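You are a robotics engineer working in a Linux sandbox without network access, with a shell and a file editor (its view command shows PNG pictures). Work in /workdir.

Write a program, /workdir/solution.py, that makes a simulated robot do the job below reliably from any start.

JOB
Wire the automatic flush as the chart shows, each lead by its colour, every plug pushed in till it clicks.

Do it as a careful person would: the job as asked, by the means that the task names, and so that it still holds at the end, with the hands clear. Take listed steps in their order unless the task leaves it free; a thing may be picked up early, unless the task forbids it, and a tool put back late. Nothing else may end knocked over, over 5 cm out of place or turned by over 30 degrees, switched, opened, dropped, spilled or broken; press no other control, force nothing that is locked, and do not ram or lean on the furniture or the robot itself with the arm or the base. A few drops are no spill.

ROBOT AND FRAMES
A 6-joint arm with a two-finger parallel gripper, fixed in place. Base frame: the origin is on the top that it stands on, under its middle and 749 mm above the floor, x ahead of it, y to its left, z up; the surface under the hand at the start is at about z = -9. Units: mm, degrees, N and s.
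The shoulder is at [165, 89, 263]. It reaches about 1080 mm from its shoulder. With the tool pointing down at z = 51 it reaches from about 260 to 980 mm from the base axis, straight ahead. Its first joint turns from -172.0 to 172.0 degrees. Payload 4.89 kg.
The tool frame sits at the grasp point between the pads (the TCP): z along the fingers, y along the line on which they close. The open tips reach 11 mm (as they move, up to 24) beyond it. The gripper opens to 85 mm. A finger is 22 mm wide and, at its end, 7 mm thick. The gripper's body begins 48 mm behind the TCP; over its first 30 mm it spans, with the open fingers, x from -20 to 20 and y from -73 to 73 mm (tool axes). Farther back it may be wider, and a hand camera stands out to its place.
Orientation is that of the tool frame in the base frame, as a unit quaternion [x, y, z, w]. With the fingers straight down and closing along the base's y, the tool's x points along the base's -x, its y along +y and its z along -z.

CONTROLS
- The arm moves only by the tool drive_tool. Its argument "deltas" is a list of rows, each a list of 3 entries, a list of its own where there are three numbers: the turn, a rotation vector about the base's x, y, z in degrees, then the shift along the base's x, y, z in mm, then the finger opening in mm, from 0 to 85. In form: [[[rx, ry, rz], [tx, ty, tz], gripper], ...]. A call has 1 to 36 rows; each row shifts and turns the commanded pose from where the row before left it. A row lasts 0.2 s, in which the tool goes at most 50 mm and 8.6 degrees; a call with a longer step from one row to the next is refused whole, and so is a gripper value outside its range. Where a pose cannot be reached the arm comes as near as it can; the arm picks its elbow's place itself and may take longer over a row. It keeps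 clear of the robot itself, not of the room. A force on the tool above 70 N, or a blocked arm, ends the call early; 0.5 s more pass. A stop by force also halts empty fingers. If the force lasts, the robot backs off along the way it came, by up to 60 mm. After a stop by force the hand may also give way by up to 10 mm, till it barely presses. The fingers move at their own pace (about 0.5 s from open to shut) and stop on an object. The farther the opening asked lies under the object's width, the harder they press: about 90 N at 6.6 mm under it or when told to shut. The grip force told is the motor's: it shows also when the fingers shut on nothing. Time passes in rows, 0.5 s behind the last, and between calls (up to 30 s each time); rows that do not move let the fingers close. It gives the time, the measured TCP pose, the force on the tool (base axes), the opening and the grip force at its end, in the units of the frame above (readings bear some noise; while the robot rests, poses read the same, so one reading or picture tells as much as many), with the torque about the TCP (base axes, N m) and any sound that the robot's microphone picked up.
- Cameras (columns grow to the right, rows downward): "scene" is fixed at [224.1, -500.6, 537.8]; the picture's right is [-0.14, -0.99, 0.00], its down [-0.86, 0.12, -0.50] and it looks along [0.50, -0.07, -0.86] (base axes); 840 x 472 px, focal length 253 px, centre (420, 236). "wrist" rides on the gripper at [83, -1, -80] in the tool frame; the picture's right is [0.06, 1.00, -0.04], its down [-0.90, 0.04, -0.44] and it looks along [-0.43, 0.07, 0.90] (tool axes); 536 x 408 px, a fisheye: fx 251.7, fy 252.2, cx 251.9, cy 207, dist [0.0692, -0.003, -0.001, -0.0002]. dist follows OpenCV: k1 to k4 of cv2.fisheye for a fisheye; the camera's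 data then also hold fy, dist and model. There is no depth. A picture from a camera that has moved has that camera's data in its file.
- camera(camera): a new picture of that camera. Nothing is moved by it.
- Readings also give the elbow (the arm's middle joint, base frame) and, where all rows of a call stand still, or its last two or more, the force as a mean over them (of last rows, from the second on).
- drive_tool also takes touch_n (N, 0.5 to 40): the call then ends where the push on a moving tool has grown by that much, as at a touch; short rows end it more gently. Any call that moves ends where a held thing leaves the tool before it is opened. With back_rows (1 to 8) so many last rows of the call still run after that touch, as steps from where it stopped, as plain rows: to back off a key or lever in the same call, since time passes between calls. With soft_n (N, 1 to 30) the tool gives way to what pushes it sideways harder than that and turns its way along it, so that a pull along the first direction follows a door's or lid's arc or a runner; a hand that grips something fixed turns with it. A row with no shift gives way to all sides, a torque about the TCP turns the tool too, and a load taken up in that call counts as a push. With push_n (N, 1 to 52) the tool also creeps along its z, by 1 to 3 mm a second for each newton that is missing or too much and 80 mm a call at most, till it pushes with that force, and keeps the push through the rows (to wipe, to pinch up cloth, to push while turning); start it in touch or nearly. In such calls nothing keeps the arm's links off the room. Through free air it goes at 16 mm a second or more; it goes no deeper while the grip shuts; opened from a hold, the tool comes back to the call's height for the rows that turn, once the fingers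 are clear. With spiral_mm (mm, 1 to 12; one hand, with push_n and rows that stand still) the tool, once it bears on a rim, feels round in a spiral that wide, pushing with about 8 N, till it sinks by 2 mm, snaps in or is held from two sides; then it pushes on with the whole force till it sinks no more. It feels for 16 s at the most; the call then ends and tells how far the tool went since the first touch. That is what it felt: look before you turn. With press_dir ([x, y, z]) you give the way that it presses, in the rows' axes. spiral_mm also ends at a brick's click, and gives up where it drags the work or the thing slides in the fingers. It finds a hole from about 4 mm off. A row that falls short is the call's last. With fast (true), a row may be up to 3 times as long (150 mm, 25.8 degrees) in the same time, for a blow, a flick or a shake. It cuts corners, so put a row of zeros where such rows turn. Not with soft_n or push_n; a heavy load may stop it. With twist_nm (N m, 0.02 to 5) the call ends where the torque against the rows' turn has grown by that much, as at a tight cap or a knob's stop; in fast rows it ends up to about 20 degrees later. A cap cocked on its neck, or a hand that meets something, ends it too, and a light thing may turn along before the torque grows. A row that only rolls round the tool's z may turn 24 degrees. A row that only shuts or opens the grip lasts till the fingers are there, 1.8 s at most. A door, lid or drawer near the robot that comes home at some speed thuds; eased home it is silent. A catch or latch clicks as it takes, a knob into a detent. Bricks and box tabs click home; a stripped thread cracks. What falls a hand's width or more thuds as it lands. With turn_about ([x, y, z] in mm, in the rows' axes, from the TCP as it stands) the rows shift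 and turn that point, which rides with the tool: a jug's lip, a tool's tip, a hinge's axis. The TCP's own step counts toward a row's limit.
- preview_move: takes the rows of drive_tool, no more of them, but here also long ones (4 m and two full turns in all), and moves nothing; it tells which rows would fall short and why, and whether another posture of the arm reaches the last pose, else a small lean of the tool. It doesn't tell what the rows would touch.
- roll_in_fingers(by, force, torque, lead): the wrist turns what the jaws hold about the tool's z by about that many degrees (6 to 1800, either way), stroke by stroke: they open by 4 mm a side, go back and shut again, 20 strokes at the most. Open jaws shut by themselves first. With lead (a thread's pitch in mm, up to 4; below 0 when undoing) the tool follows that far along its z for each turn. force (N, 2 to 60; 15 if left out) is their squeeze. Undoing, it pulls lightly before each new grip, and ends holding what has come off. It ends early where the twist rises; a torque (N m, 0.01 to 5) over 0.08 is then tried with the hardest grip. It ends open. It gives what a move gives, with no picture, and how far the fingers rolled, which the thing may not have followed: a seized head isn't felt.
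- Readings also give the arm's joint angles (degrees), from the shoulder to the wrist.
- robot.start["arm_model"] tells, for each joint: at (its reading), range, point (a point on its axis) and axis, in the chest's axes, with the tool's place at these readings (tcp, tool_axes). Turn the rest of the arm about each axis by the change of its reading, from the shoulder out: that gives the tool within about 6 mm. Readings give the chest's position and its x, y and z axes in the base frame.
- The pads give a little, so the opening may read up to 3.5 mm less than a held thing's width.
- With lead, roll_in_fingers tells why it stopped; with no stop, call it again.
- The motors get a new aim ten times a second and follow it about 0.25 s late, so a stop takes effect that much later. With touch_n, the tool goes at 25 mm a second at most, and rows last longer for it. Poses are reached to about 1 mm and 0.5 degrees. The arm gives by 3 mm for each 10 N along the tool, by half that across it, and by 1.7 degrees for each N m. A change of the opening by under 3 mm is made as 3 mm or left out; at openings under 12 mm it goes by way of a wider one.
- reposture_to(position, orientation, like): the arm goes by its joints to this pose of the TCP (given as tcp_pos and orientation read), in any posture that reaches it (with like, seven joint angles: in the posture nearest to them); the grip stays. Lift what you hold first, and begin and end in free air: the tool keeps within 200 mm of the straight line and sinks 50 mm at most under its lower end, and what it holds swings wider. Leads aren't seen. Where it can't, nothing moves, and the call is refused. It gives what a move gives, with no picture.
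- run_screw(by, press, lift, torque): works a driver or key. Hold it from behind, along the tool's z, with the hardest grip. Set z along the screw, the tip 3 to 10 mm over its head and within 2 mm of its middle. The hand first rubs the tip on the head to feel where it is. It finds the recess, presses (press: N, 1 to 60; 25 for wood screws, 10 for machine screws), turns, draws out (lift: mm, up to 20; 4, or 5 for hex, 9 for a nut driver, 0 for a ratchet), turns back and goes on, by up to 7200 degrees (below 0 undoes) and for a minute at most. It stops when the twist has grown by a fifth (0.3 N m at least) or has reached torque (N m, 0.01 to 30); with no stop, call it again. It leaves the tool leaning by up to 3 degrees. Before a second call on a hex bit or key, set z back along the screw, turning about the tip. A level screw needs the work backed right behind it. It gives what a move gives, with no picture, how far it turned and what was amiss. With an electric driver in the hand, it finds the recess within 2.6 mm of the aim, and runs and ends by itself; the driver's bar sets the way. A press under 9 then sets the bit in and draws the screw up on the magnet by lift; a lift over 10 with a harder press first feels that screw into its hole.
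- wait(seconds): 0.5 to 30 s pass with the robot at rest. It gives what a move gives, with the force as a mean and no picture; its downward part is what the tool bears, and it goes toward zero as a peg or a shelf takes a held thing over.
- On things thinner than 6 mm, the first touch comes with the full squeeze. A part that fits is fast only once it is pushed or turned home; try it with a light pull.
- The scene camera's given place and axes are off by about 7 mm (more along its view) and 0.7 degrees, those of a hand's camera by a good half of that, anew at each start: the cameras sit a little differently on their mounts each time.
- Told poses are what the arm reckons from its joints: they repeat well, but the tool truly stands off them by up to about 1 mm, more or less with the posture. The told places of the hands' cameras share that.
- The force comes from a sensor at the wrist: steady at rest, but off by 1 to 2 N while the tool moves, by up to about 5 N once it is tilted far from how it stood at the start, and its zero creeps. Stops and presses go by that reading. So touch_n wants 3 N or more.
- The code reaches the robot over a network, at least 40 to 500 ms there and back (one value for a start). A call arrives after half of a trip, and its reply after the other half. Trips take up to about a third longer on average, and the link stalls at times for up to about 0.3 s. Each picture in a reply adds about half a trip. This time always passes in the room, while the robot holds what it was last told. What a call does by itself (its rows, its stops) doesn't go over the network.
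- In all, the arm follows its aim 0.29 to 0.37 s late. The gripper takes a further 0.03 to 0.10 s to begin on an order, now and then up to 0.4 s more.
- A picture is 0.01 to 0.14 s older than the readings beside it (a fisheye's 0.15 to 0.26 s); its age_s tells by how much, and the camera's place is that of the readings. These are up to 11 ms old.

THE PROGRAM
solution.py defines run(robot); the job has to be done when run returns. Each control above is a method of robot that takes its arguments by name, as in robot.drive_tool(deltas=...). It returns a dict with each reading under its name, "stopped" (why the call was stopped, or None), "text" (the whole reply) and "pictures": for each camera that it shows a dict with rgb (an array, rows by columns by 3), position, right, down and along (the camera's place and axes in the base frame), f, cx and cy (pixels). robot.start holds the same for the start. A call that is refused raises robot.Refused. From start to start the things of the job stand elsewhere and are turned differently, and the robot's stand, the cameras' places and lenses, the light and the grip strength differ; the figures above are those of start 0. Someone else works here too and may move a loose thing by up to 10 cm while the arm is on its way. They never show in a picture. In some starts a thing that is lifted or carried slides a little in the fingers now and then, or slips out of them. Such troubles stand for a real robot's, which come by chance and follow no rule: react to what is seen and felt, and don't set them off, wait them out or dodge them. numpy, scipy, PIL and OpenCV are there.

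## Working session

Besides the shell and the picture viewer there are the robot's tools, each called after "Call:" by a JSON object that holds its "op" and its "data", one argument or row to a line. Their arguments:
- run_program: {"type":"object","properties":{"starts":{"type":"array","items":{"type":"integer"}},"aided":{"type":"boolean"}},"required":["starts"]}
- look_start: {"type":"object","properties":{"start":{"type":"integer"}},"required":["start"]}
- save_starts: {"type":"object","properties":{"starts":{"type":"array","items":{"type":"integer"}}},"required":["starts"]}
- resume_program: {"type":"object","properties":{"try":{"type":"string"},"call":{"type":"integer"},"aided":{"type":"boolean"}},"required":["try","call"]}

Start 0 reads:
time_s: 0.0
tcp_pos: [507.3, -322.5, 340.5]
orientation: [0.0, 1.0, 0.0, 0.0]
ft_force: [0.0, 0.0, 0.0]
torque: [0.0, 0.0, 0.0]
width: 85.3
gripper_force: 0.0
joint angles: [-49.8, 7.6, 0.0, 97.5, 105.1, 90.0, -49.8]
elbow: [102.0, -38.1, 684.1]
chest position: [-0.1, -0.1, 263.0]
chest axes: [[1.0, 0.0, 0.0], [0.0, 1.0, 0.0], [0.0, 0.0, 1.0]]
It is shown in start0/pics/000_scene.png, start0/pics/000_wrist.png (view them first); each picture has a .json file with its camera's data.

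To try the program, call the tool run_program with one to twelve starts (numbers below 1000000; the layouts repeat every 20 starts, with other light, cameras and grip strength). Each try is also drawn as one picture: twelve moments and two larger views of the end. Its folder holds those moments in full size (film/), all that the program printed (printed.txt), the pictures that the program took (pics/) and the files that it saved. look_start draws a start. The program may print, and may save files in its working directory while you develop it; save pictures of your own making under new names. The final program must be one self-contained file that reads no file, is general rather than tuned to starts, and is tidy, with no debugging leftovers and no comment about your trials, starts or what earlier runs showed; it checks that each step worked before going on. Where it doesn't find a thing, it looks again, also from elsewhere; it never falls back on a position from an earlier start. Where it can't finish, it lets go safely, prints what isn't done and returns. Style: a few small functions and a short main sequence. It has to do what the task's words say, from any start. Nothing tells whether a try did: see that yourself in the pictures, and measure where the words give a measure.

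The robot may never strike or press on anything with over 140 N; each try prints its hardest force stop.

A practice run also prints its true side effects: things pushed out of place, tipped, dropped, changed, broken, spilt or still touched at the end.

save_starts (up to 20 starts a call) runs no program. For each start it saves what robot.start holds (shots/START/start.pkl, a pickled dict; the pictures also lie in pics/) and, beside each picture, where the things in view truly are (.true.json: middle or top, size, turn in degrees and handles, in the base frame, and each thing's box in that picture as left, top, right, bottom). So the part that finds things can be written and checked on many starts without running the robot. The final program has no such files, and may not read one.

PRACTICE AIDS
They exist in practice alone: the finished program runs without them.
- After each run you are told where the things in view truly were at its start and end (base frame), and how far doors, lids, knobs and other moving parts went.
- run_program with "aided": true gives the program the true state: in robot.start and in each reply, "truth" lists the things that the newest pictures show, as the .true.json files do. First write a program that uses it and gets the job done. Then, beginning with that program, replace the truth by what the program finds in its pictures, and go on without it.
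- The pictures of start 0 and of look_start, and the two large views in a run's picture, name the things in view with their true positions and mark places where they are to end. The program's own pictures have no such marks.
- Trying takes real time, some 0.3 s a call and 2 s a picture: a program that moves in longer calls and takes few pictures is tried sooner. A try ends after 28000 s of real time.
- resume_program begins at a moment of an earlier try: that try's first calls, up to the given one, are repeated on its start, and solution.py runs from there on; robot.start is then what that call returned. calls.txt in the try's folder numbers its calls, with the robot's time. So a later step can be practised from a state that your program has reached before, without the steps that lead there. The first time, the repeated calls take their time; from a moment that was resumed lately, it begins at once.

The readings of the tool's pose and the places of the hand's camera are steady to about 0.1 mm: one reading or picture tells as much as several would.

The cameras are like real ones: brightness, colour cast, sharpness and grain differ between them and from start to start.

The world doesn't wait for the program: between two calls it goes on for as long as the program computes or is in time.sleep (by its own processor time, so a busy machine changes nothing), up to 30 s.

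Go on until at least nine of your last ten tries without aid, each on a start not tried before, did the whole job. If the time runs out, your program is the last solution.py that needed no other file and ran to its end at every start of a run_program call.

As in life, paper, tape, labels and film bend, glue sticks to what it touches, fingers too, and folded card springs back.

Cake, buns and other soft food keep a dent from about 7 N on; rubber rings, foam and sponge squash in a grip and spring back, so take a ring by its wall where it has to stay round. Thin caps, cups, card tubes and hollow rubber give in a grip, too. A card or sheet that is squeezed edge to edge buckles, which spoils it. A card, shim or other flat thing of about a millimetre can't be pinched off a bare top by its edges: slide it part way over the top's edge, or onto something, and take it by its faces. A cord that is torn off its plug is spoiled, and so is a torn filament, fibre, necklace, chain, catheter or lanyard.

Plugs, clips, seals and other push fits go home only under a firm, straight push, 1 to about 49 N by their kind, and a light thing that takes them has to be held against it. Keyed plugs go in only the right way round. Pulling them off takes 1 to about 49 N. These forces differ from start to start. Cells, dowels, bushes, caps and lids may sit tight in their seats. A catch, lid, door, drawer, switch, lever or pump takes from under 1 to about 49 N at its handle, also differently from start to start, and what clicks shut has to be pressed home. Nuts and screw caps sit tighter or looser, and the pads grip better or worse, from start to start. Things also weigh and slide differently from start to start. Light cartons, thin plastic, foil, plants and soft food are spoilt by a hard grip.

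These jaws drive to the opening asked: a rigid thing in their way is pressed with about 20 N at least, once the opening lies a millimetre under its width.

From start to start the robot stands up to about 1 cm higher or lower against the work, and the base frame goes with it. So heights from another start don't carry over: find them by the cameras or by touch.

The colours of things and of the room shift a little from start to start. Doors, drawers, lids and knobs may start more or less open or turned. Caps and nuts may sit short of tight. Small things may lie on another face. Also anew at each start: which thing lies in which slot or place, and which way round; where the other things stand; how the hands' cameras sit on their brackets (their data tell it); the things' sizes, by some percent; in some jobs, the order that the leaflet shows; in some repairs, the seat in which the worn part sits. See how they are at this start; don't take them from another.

```bash
cd /workdir; ls -laR . | head -50; cat start0/pics/*.json
```

```text
.:
total 16
drwxr-xr-x  4 agent agent 4096 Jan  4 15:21 .
drwxr-xr-x 22 root  root  4096 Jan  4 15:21 ..
drwxr-xr-x  2 agent agent 4096 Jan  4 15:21 pics
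drwxr-xr-x  3 agent agent 4096 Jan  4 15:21 start0

./pics:
total 8
drwxr-xr-x 2 agent agent 4096 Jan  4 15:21 .
drwxr-xr-x 4 agent agent 4096 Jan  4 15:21 ..

./start0:
total 12
drwxr-xr-x 3 agent agent 4096 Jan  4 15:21 .
drwxr-xr-x 4 agent agent 4096 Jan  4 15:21 ..
drwxr-xr-x 2 agent agent 4096 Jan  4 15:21 pics

./start0/pics:
total 832
drwxr-xr-x 2 agent agent   4096 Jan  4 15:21 .
drwxr-xr-x 3 agent agent   4096 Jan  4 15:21 ..
-rw-r--r-- 1 agent agent    197 Jan  1  1970 000_scene.json
-rw-r--r-- 1 agent agent 469540 Jan  1  1970 000_scene.png
-rw-r--r-- 1 agent agent    272 Jan  1  1970 000_wrist.json
-rw-r--r-- 1 agent agent 362112 Jan  1  1970 000_wrist.png
{"position": [224.1, -500.6, 537.8], "right": [-0.1371, -0.9906, 0.0], "down": [-0.8565, 0.1186, -0.5023], "along": [0.4975, -0.0689, -0.8647], "f": 253.1, "cx": 420.0, "cy": 236.0, "age_s": 0.083}{"position": [426.0, -323.5, 419.4], "right": [-0.0608, 0.9972, 0.0429], "down": [0.8991, 0.0361, 0.4361], "along": [0.4333, 0.0651, -0.8989], "f": 251.7, "cx": 251.9, "cy": 207.0, "fy": 252.2, "dist": [0.0692, -0.003, -0.001, -0.0002], "model": "fisheye", "age_s": 0.236}
```

View /workdir/start0/pics/000_scene.png

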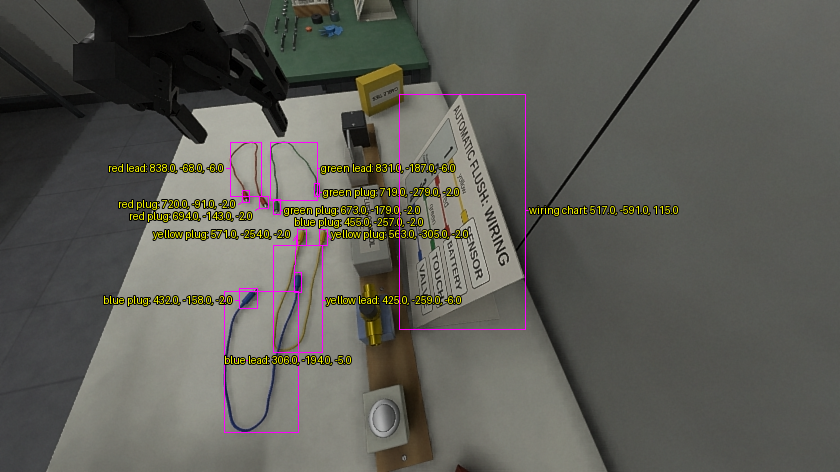

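View /workdir/start0/pics/000_wrist.png

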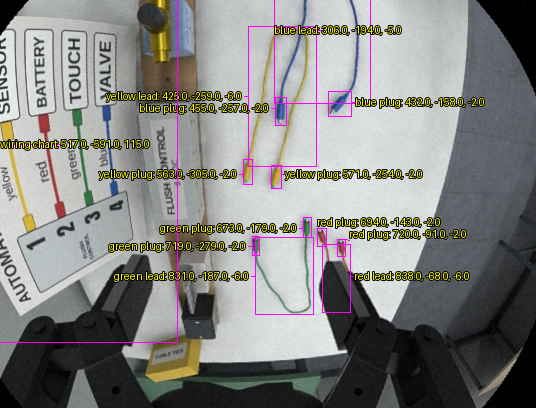

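Call:
{"op": "save_starts", "data": {
  "starts": [0,1,2,3,4,5,6,7,8,9,10,11,12,13,14,15,16,17,18,19]
}}

```text
shots/0: start.pkl, pics/000_scene.true.json, pics/000_wrist.true.json
shots/1: start.pkl, pics/000_scene.true.json, pics/000_wrist.true.json
shots/2: start.pkl, pics/000_scene.true.json, pics/000_wrist.true.json
shots/3: start.pkl, pics/000_scene.true.json, pics/000_wrist.true.json
shots/4: start.pkl, pics/000_scene.true.json, pics/000_wrist.true.json
shots/5: start.pkl, pics/000_scene.true.json, pics/000_wrist.true.json
shots/6: start.pkl, pics/000_scene.true.json, pics/000_wrist.true.json
shots/7: start.pkl, pics/000_scene.true.json, pics/000_wrist.true.json
shots/8: start.pkl, pics/000_scene.true.json, pics/000_wrist.true.json
shots/9: start.pkl, pics/000_scene.true.json, pics/000_wrist.true.json
shots/10: start.pkl, pics/000_scene.true.json, pics/000_wrist.true.json
shots/11: start.pkl, pics/000_scene.true.json, pics/000_wrist.true.json
shots/12: start.pkl, pics/000_scene.true.json, pics/000_wrist.true.json
shots/13: start.pkl, pics/000_scene.true.json, pics/000_wrist.true.json
shots/14: start.pkl, pics/000_scene.true.json, pics/000_wrist.true.json
shots/15: start.pkl, pics/000_scene.true.json, pics/000_wrist.true.json
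shots/16: start.pkl, pics/000_scene.true.json, pics/000_wrist.true.json
shots/17: start.pkl, pics/000_scene.true.json, pics/000_wrist.true.json
shots/18: start.pkl, pics/000_scene.true.json, pics/000_wrist.true.json
shots/19: start.pkl, pics/000_scene.true.json, pics/000_wrist.true.json
```

```bash
cd /workdir; ls -R shots | head -30; cat shots/0/pics/*true.json; nproc; free -g; python3 -c "import cv2,scipy,numpy,sys;print(cv2.__version__,scipy.__version__,numpy.__version__,sys.version)"; pip list 2>/dev/null
```

```text
shots:
0
1
10
11
12
13
14
15
16
17
18
19
2
3
4
5
6
7
8
9

shots/0:
pics
start.pkl

shots/0/pics:
000_scene.json
000_scene.png
000_scene.true.json
{"time_s": 0.0, "things": [{"name": "yellow lead", "centre": [425.0, -259.0, -6.0], "corners": [[550.0, -251.0, -2.0], [323.0, -228.0, -7.0], [324.0, -268.0, -7.0], [543.0, -302.0, -2.0]], "top_z": -2.0, "box": [273, 245, 322, 352]}, {"name": "yellow plug", "centre": [571.0, -254.0, -2.0], "size": [14.0, 14.0, 45.0], "yaw": -98.0, "tilt": 90, "foot_top_z": [-9.0, 5.0], "box": [297, 229, 306, 245]}, {"name": "yellow plug", "centre": [563.0, -305.0, -2.0], "size": [14.0, 14.0, 45.0], "yaw": 81.0, "tilt": 90, "foot_top_z": [-9.0, 5.0], "box": [319, 229, 327, 245]}, {"name": "red lead", "centre": [838.0, -68.0, -6.0], "corners": [[942.0, -68.0, -7.0], [934.0, -32.0, -7.0], [740.0, -83.0, -2.0], [712.0, -132.0, -2.0]], "top_z": -2.0, "box": [230, 142, 261, 196]}, {"name": "red plug", "centre": [720.0, -91.0, -2.0], "size": [14.0, 14.0, 45.0], "yaw": -69.0, "tilt": 90, "foot_top_z": [-9.0, 5.0], "box": [242, 190, 249, 202]}, {"name": "red plug", "centre": [694.0, -143.0, -2.0], "size": [14.0, 14.0, 45.0], "yaw": -60.0, "tilt": 90, "foot_top_z": [-9.0, 5.0], "box": [259, 196, 268, 208]}, {"name": "green lead", "centre":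 [831.0, -187.0, -6.0], "corners": [[932.0, -168.0, -7.0], [918.0, -128.0, -7.0], [693.0, -177.0, -2.0], [740.0, -277.0, -2.0]], "top_z": -2.0, "box": [270, 142, 317, 200]}, {"name": "green plug", "centre": [673.0, -179.0, -2.0], "size": [14.0, 14.0, 45.0], "yaw": -82.0, "tilt": 90, "foot_top_z": [-9.0, 5.0], "box": [273, 199, 280, 214]}, {"name": "green plug", "centre": [719.0, -279.0, -2.0], "size": [14.0, 14.0, 45.0], "yaw": 96.0, "tilt": 90, "foot_top_z": [-9.0, 5.0], "box": [314, 183, 319, 196]}, {"name": "blue lead", "centre": [306.0, -194.0, -5.0], "corners": [[415.0, -146.0, -2.0], [212.0, -173.0, -7.0], [203.0, -217.0, -7.0], [434.0, -258.0, -2.0]], "top_z": -2.0, "box": [224, 291, 298, 432]}, {"name": "blue plug", "centre": [432.0, -158.0, -2.0], "size": [14.0, 14.0, 45.0], "yaw": -124.0, "tilt": 90, "foot_top_z": [-9.0, 5.0], "box": [239, 288, 257, 308]}, {"name": "blue plug", "centre": [455.0, -257.0, -2.0], "size": [14.0, 14.0, 45.0], "yaw": 92.0, "tilt": 90, "foot_top_z": [-10.0, 5.0], "box": [294, 272, 301, 292]}, {"name": "wiring chart", "centre": [517.0, -591.0, 115.0], "size": [391.0, 179.0, 247.0], "yaw": 179.0, "tilt": 0, "foot_top_z": [-9.0, 238.0], "box": [399, 94, 525, 329]}]}{"time_s": 0.0, "things": [{"name": "yellow lead", "centre": [425.0, -259.0, -6.0], "corners": [[550.0, -251.0, -2.0], [323.0, -228.0, -7.0], [324.0, -268.0, -7.0], [543.0, -302.0, -2.0]], "top_z": -2.0, "box": [248, 26, 316, 166]}, {"name": "yellow plug", "centre": [571.0, -254.0, -2.0], "size": [14.0, 14.0, 45.0], "yaw": -98.0, "tilt": 90, "foot_top_z": [-9.0, 5.0], "box": [271, 165, 281, 188]}, {"name": "yellow plug", "centre": [563.0, -305.0, -2.0], "size": [14.0, 14.0, 45.0], "yaw": 81.0, "tilt": 90, "foot_top_z": [-9.0, 5.0], "box": [243, 159, 252, 184]}, {"name": "red lead",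 "centre": [838.0, -68.0, -6.0], "corners": [[942.0, -68.0, -7.0], [934.0, -32.0, -7.0], [740.0, -83.0, -2.0], [712.0, -132.0, -2.0]], "top_z": -2.0, "box": [322, 244, 350, 312]}, {"name": "red plug", "centre": [720.0, -91.0, -2.0], "size": [14.0, 14.0, 45.0], "yaw": -69.0, "tilt": 90, "foot_top_z": [-9.0, 5.0], "box": [337, 239, 345, 256]}, {"name": "red plug", "centre": [694.0, -143.0, -2.0], "size": [14.0, 14.0, 45.0], "yaw": -60.0, "tilt": 90, "foot_top_z": [-9.0, 5.0], "box": [317, 228, 326, 246]}, {"name": "green lead", "centre": [831.0, -187.0, -6.0], "corners": [[932.0, -168.0, -7.0], [918.0, -128.0, -7.0], [693.0, -177.0, -2.0], [740.0, -277.0, -2.0]], "top_z": -2.0, "box": [255, 237, 313, 314]}, {"name": "green plug", "centre": [673.0, -179.0, -2.0], "size": [14.0, 14.0, 45.0], "yaw": -82.0, "tilt": 90, "foot_top_z": [-9.0, 5.0], "box": [303, 217, 311, 237]}, {"name": "green plug", "centre": [719.0, -279.0, -2.0], "size": [14.0, 14.0, 45.0], "yaw": 96.0, "tilt": 90, "foot_top_z": [-9.0, 5.0], "box": [252, 236, 259, 255]}, {"name": "blue lead", "centre": [306.0, -194.0, -5.0], "corners": [[415.0, -146.0, -2.0], [212.0, -173.0, -7.0], [203.0, -217.0, -7.0], [434.0, -258.0, -2.0]], "top_z": -2.0, "box": [274, -40, 370, 103]}, {"name": "blue plug", "centre": [432.0, -158.0, -2.0], "size": [14.0, 14.0, 45.0], "yaw": -124.0, "tilt": 90, "foot_top_z": [-9.0, 5.0], "box": [328, 91, 351, 116]}, {"name": "blue plug", "centre": [455.0, -257.0, -2.0], "size": [14.0, 14.0, 45.0], "yaw": 92.0, "tilt": 90, "foot_top_z": [-10.0, 5.0], "box": [275, 97, 286, 125]}, {"name": "wiring chart", "centre": [517.0, -591.0, 115.0], "size": [391.0, 179.0, 247.0], "yaw": 179.0, "tilt": 0, "foot_top_z": [-9.0, 238.0], "box": [-50, -52, 177, 342]}]}2
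               total        used        free      shared  buff/cache   available
Mem:               3           0           3           0           0           3
Swap:              0           0           0
4.12.0 1.16.1 2.3.5 3.13.15 (main, Aug  5 2026, 12:25:43) [GCC 15.3.0]
```

```bash
cd /workdir; cat > /tmp/m.py <<'E'
import pickle,numpy as np,cv2,json
S=[pickle.load(open(f'shots/{i}/start.pkl','rb')) for i in range(20)]
s=S[0]
for k,v in s.items():
    if k!='pictures': print(k,v)
for c,p in s['pictures'].items(): print(c,{k:(v if k!='rgb' else v.shape) for k,v in p.items()})
for i,s in enumerate(S):
    p=s['pictures']
    t=json.load(open(f'shots/{i}/pics/000_scene.true.json'))['things']
    ch=[x for x in t if x['name']=='wiring chart']
    print(i,s['tcp_pos'],s['orientation'],p['scene']['position'],p['scene']['along'],p['scene']['f'],p['scene']['rgb'].shape,p['wrist']['rgb'].shape,p['wrist']['f'],[(c['centre'],c['yaw'],c['size']) for c in ch],len(t),set(x['name'] for x in t if 'plug' not in x['name']))
for n in range(0,20,4):
    rows=[]
    for j in (0,2):
        rows.append(np.hstack([S[n+j+k]['pictures']['scene']['rgb'] for k in (0,1)]))
    cv2.imwrite(f'pics/sc{n}.png',np.vstack(rows)[:,:,::-1])
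E
python3 /tmp/m.py
```

```text
stopped None
text time_s: 0.0
tcp_pos: [507.3, -322.5, 340.5]
orientation: [0.0, 1.0, 0.0, 0.0]
ft_force: [0.0, 0.0, 0.0]
torque: [0.0, 0.0, 0.0]
width: 85.3
gripper_force: 0.0
joint angles: [-49.8, 7.6, 0.0, 97.5, 105.1, 90.0, -49.8]
elbow: [102.0, -38.1, 684.1]
chest position: [-0.1, -0.1, 263.0]
chest axes: [[1.0, 0.0, 0.0], [0.0, 1.0, 0.0], [0.0, 0.0, 1.0]]
time_s 0.0
tcp_pos [507.3, -322.5, 340.5]
orientation [0.0, 1.0, 0.0, 0.0]
ft_force [0.0, 0.0, 0.0]
torque [0.0, 0.0, 0.0]
width 85.3
gripper_force 0.0
joint angles [-49.8, 7.6, 0.0, 97.5, 105.1, 90.0, -49.8]
elbow [102.0, -38.1, 684.1]
chest position [-0.1, -0.1, 263.0]
chest axes [[1.0, 0.0, 0.0], [0.0, 1.0, 0.0], [0.0, 0.0, 1.0]]
arm_model {'at': [-49.84, 7.6, 0.0, 97.47, 105.12, 90.0, -49.84], 'range': [[-170.0, 170.0], [-95.0, 112.0], [0.0, 0.0], [2.0, 164.0], [-66.0, 273.0], [-170.0, 170.0], [-175.0, 175.0]], 'point': [[60.0, 0.0, 0.0], [165.5, 89.0, 0.0], [165.5, 89.0, 0.0], [101.6, -38.4, 421.3], [345.7, -327.7, 319.4], [442.8, -245.8, 319.4], [507.3, -322.3, 219.4]], 'axis': [[0.0, 0.0, 1.0], [0.7642, 0.645, 0.0], [0.0, 0.0, 0.0], [0.7642, 0.645, 0.0], [-0.7642, -0.645, 0.0], [-0.645, 0.7642, -0.0008], [0.0005, -0.0007, -1.0]], 'slides': [False, False, False, False, False, False, False], 'tcp': [507.4, -322.4, 77.4], 'tool_axes': [[-1.0, -0.0001, -0.0005], [-0.0001, 1.0, -0.0007], [0.0005, -0.0007, -1.0]]}
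scene {'position': array([ 224.1, -500.6,  537.8]), 'right': array([-0.1371, -0.9906,  0.    ]), 'down': array([-0.8565,  0.1186, -0.5023]), 'along': array([ 0.4975, -0.0689, -0.8647]), 'f': 253.1, 'cx': 420.0, 'cy': 236.0, 'age_s': 0.083, 'rgb': (472, 840, 3)}
wrist {'position': array([ 426. , -323.5,  419.4]), 'right': array([-0.0608,  0.9972,  0.0429]), 'down': array([0.8991, 0.0361, 0.4361]), 'along': array([ 0.4333,  0.0651, -0.8989]), 'f': 251.7, 'cx': 251.9, 'cy': 207.0, 'fy': 252.2, 'dist': array([ 0.0692, -0.003 , -0.001 , -0.0002]), 'model': 'fisheye', 'age_s': 0.236, 'rgb': (408, 536, 3)}
0 [507.3, -322.5, 340.5] [0.0, 1.0, 0.0, 0.0] [ 224.1 -500.6  537.8] [ 0.4975 -0.0689 -0.8647] 253.1 (472, 840, 3) (408, 536, 3) 251.7 [([517.0, -591.0, 115.0], 179.0, [391.0, 179.0, 247.0])] 13 {'green lead', 'yellow lead', 'wiring chart', 'blue lead', 'red lead'}
1 [332.7, -461.4, 333.1] [0.0, 1.0, 0.0, 0.0] [222.5 642.8 542.6] [ 0.3151 -0.8738 -0.3704] 365.3 (472, 840, 3) (408, 536, 3) 259.0 [([650.0, -596.0, 128.0], -170.0, [430.0, 197.0, 272.0])] 14 {'green lead', 'carton of fuses', 'yellow lead', 'wiring chart', 'blue lead', 'red lead'}
2 [485.4, -414.3, 331.8] [0.0, 1.0, 0.0, 0.001] [ 223.  -650.3  702.3] [ 0.3658 -0.0292 -0.9302] 301.4 (472, 840, 3) (408, 536, 3) 262.3 [([591.0, -455.0, 139.0], -98.0, [452.0, 207.0, 286.0])] 13 {'green lead', 'yellow lead', 'wiring chart', 'blue lead', 'red lead'}
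3 [537.3, -323.4, 296.9] [-0.001, 1.0, -0.001, 0.0] [  53.  -649.6  704.7] [ 0.3663  0.054  -0.9289] 266.5 (472, 840, 3) (408, 536, 3) 270.0 [([594.0, -476.0, 127.0], -87.0, [407.0, 187.0, 257.0])] 14 {'green lead', 'yellow lead', 'wiring chart', 'carton of cable ties', 'blue lead', 'red lead'}
4 [444.0, 301.1, 319.1] [-0.002, 1.0, 0.0, 0.0] [ 57.  647.6 704.4] [ 0.8596 -0.29   -0.4206] 284.9 (472, 840, 3) (408, 536, 3) 267.7 [] 12 {'red lead', 'yellow lead', 'green lead', 'blue lead'}
5 [220.3, -559.1, 350.8] [0.0, 1.0, -0.001, 0.0] [  52.2 -646.8  545.6] [ 0.2635  0.3851 -0.8844] 274.5 (472, 840, 3) (408, 536, 3) 257.7 [] 12 {'red lead', 'yellow lead', 'green lead', 'blue lead'}
6 [-225.3, -742.5, 467.6] [0.0, 1.0, 0.0, 0.0] [ 394.6 -498.5  707.5] [-0.6682  0.1839 -0.7209] 253.1 (472, 840, 3) (408, 536, 3) 262.5 [] 12 {'red lead', 'yellow lead', 'green lead', 'blue lead'}
7 [171.0, -580.2, 283.0] [0.0, 1.0, 0.0, 0.0] [ 400.4 -649.7  696.8] [ 0.0456  0.0364 -0.9983] 300.8 (472, 840, 3) (408, 536, 3) 250.4 [] 12 {'red lead', 'yellow lead', 'green lead', 'blue lead'}
8 [360.6, -299.9, 296.8] [0.0, 1.0, 0.0, 0.0] [398.3 493.2 702.6] [-0.2173 -0.8369 -0.5023] 347.0 (472, 840, 3) (408, 536, 3) 250.2 [] 12 {'red lead', 'yellow lead', 'green lead', 'blue lead'}
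9 [-149.2, -761.3, 336.0] [0.001, 1.0, 0.0, 0.0] [ 217.6 -500.2  705.7] [-0.295  -0.0324 -0.955 ] 257.6 (472, 840, 3) (408, 536, 3) 268.7 [] 12 {'red lead', 'yellow lead', 'green lead', 'blue lead'}
10 [193.0, -441.7, 299.3] [0.0, 1.0, 0.0, 0.0] [  50.9 -648.2  540.9] [ 0.1182  0.2199 -0.9683] 253.1 (472, 840, 3) (408, 536, 3) 270.1 [] 12 {'red lead', 'yellow lead', 'green lead', 'blue lead'}
11 [613.3, 53.4, 279.3] [0.0, 1.0, 0.0, 0.0] [  49.7 -495.3  699.7] [-0.0314  0.5773 -0.8159] 285.3 (472, 840, 3) (408, 536, 3) 252.6 [] 12 {'red lead', 'yellow lead', 'green lead', 'blue lead'}
12 [536.8, -154.5, 363.6] [0.0, 1.0, 0.0, 0.0] [402.7 493.8 547.7] [ 0.3412 -0.7588 -0.5548] 359.1 (472, 840, 3) (408, 536, 3) 268.3 [] 12 {'red lead', 'yellow lead', 'green lead', 'blue lead'}
13 [405.6, -164.6, 274.9] [0.0, 1.0, 0.0, 0.0] [224.8 646.1 542.5] [ 0.5875 -0.4872 -0.6461] 332.3 (472, 840, 3) (408, 536, 3) 256.1 [([503.0, -535.0, 119.0], -178.0, [396.0, 181.0, 250.0])] 13 {'green lead', 'yellow lead', 'wiring chart', 'blue lead', 'red lead'}
14 [449.0, -369.3, 333.8] [-0.002, 1.0, -0.001, -0.001] [397.  493.8 540.4] [-0.3635 -0.7641 -0.5329] 282.8 (472, 840, 3) (408, 536, 3) 274.7 [([536.0, -585.0, 123.0], -178.0, [420.0, 192.0, 265.0])] 13 {'green lead', 'yellow lead', 'wiring chart', 'blue lead', 'red lead'}
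15 [-130.5, -764.8, 294.5] [0.0, 1.0, 0.0, 0.001] [ 217.5 -500.1  700.8] [-0.301  -0.0098 -0.9536] 302.4 (472, 840, 3) (408, 536, 3) 270.6 [] 12 {'red lead', 'yellow lead', 'green lead', 'blue lead'}
16 [439.5, 129.7, 281.5] [0.0, 1.0, 0.0, 0.0] [404.2 645.  542.3] [ 0.5066 -0.6199 -0.5992] 384.0 (472, 840, 3) (408, 536, 3) 264.8 [] 12 {'red lead', 'yellow lead', 'green lead', 'blue lead'}
17 [465.2, -34.5, 364.1] [-0.001, 1.0, -0.001, 0.001] [  56.6 -499.1  539.5] [ 0.8048  0.1119 -0.583 ] 281.6 (472, 840, 3) (408, 536, 3) 237.7 [] 12 {'red lead', 'yellow lead', 'green lead', 'blue lead'}
18 [621.2, -106.6, 313.6] [0.0, 1.0, 0.0, 0.0] [  54.6 -499.   705.7] [ 0.5668  0.1116 -0.8162] 336.2 (472, 840, 3) (408, 536, 3) 254.6 [] 12 {'red lead', 'yellow lead', 'green lead', 'blue lead'}
19 [268.9, -386.6, 319.7] [-0.001, 1.0, 0.0, -0.001] [  52.1 -648.1  703.2] [ 0.2652  0.2386 -0.9342] 321.7 (472, 840, 3) (408, 536, 3) 271.6 [([648.0, -439.0, 125.0], -90.0, [406.0, 186.0, 256.0])] 13 {'green lead', 'yellow lead', 'wiring chart', 'blue lead', 'red lead'}
```

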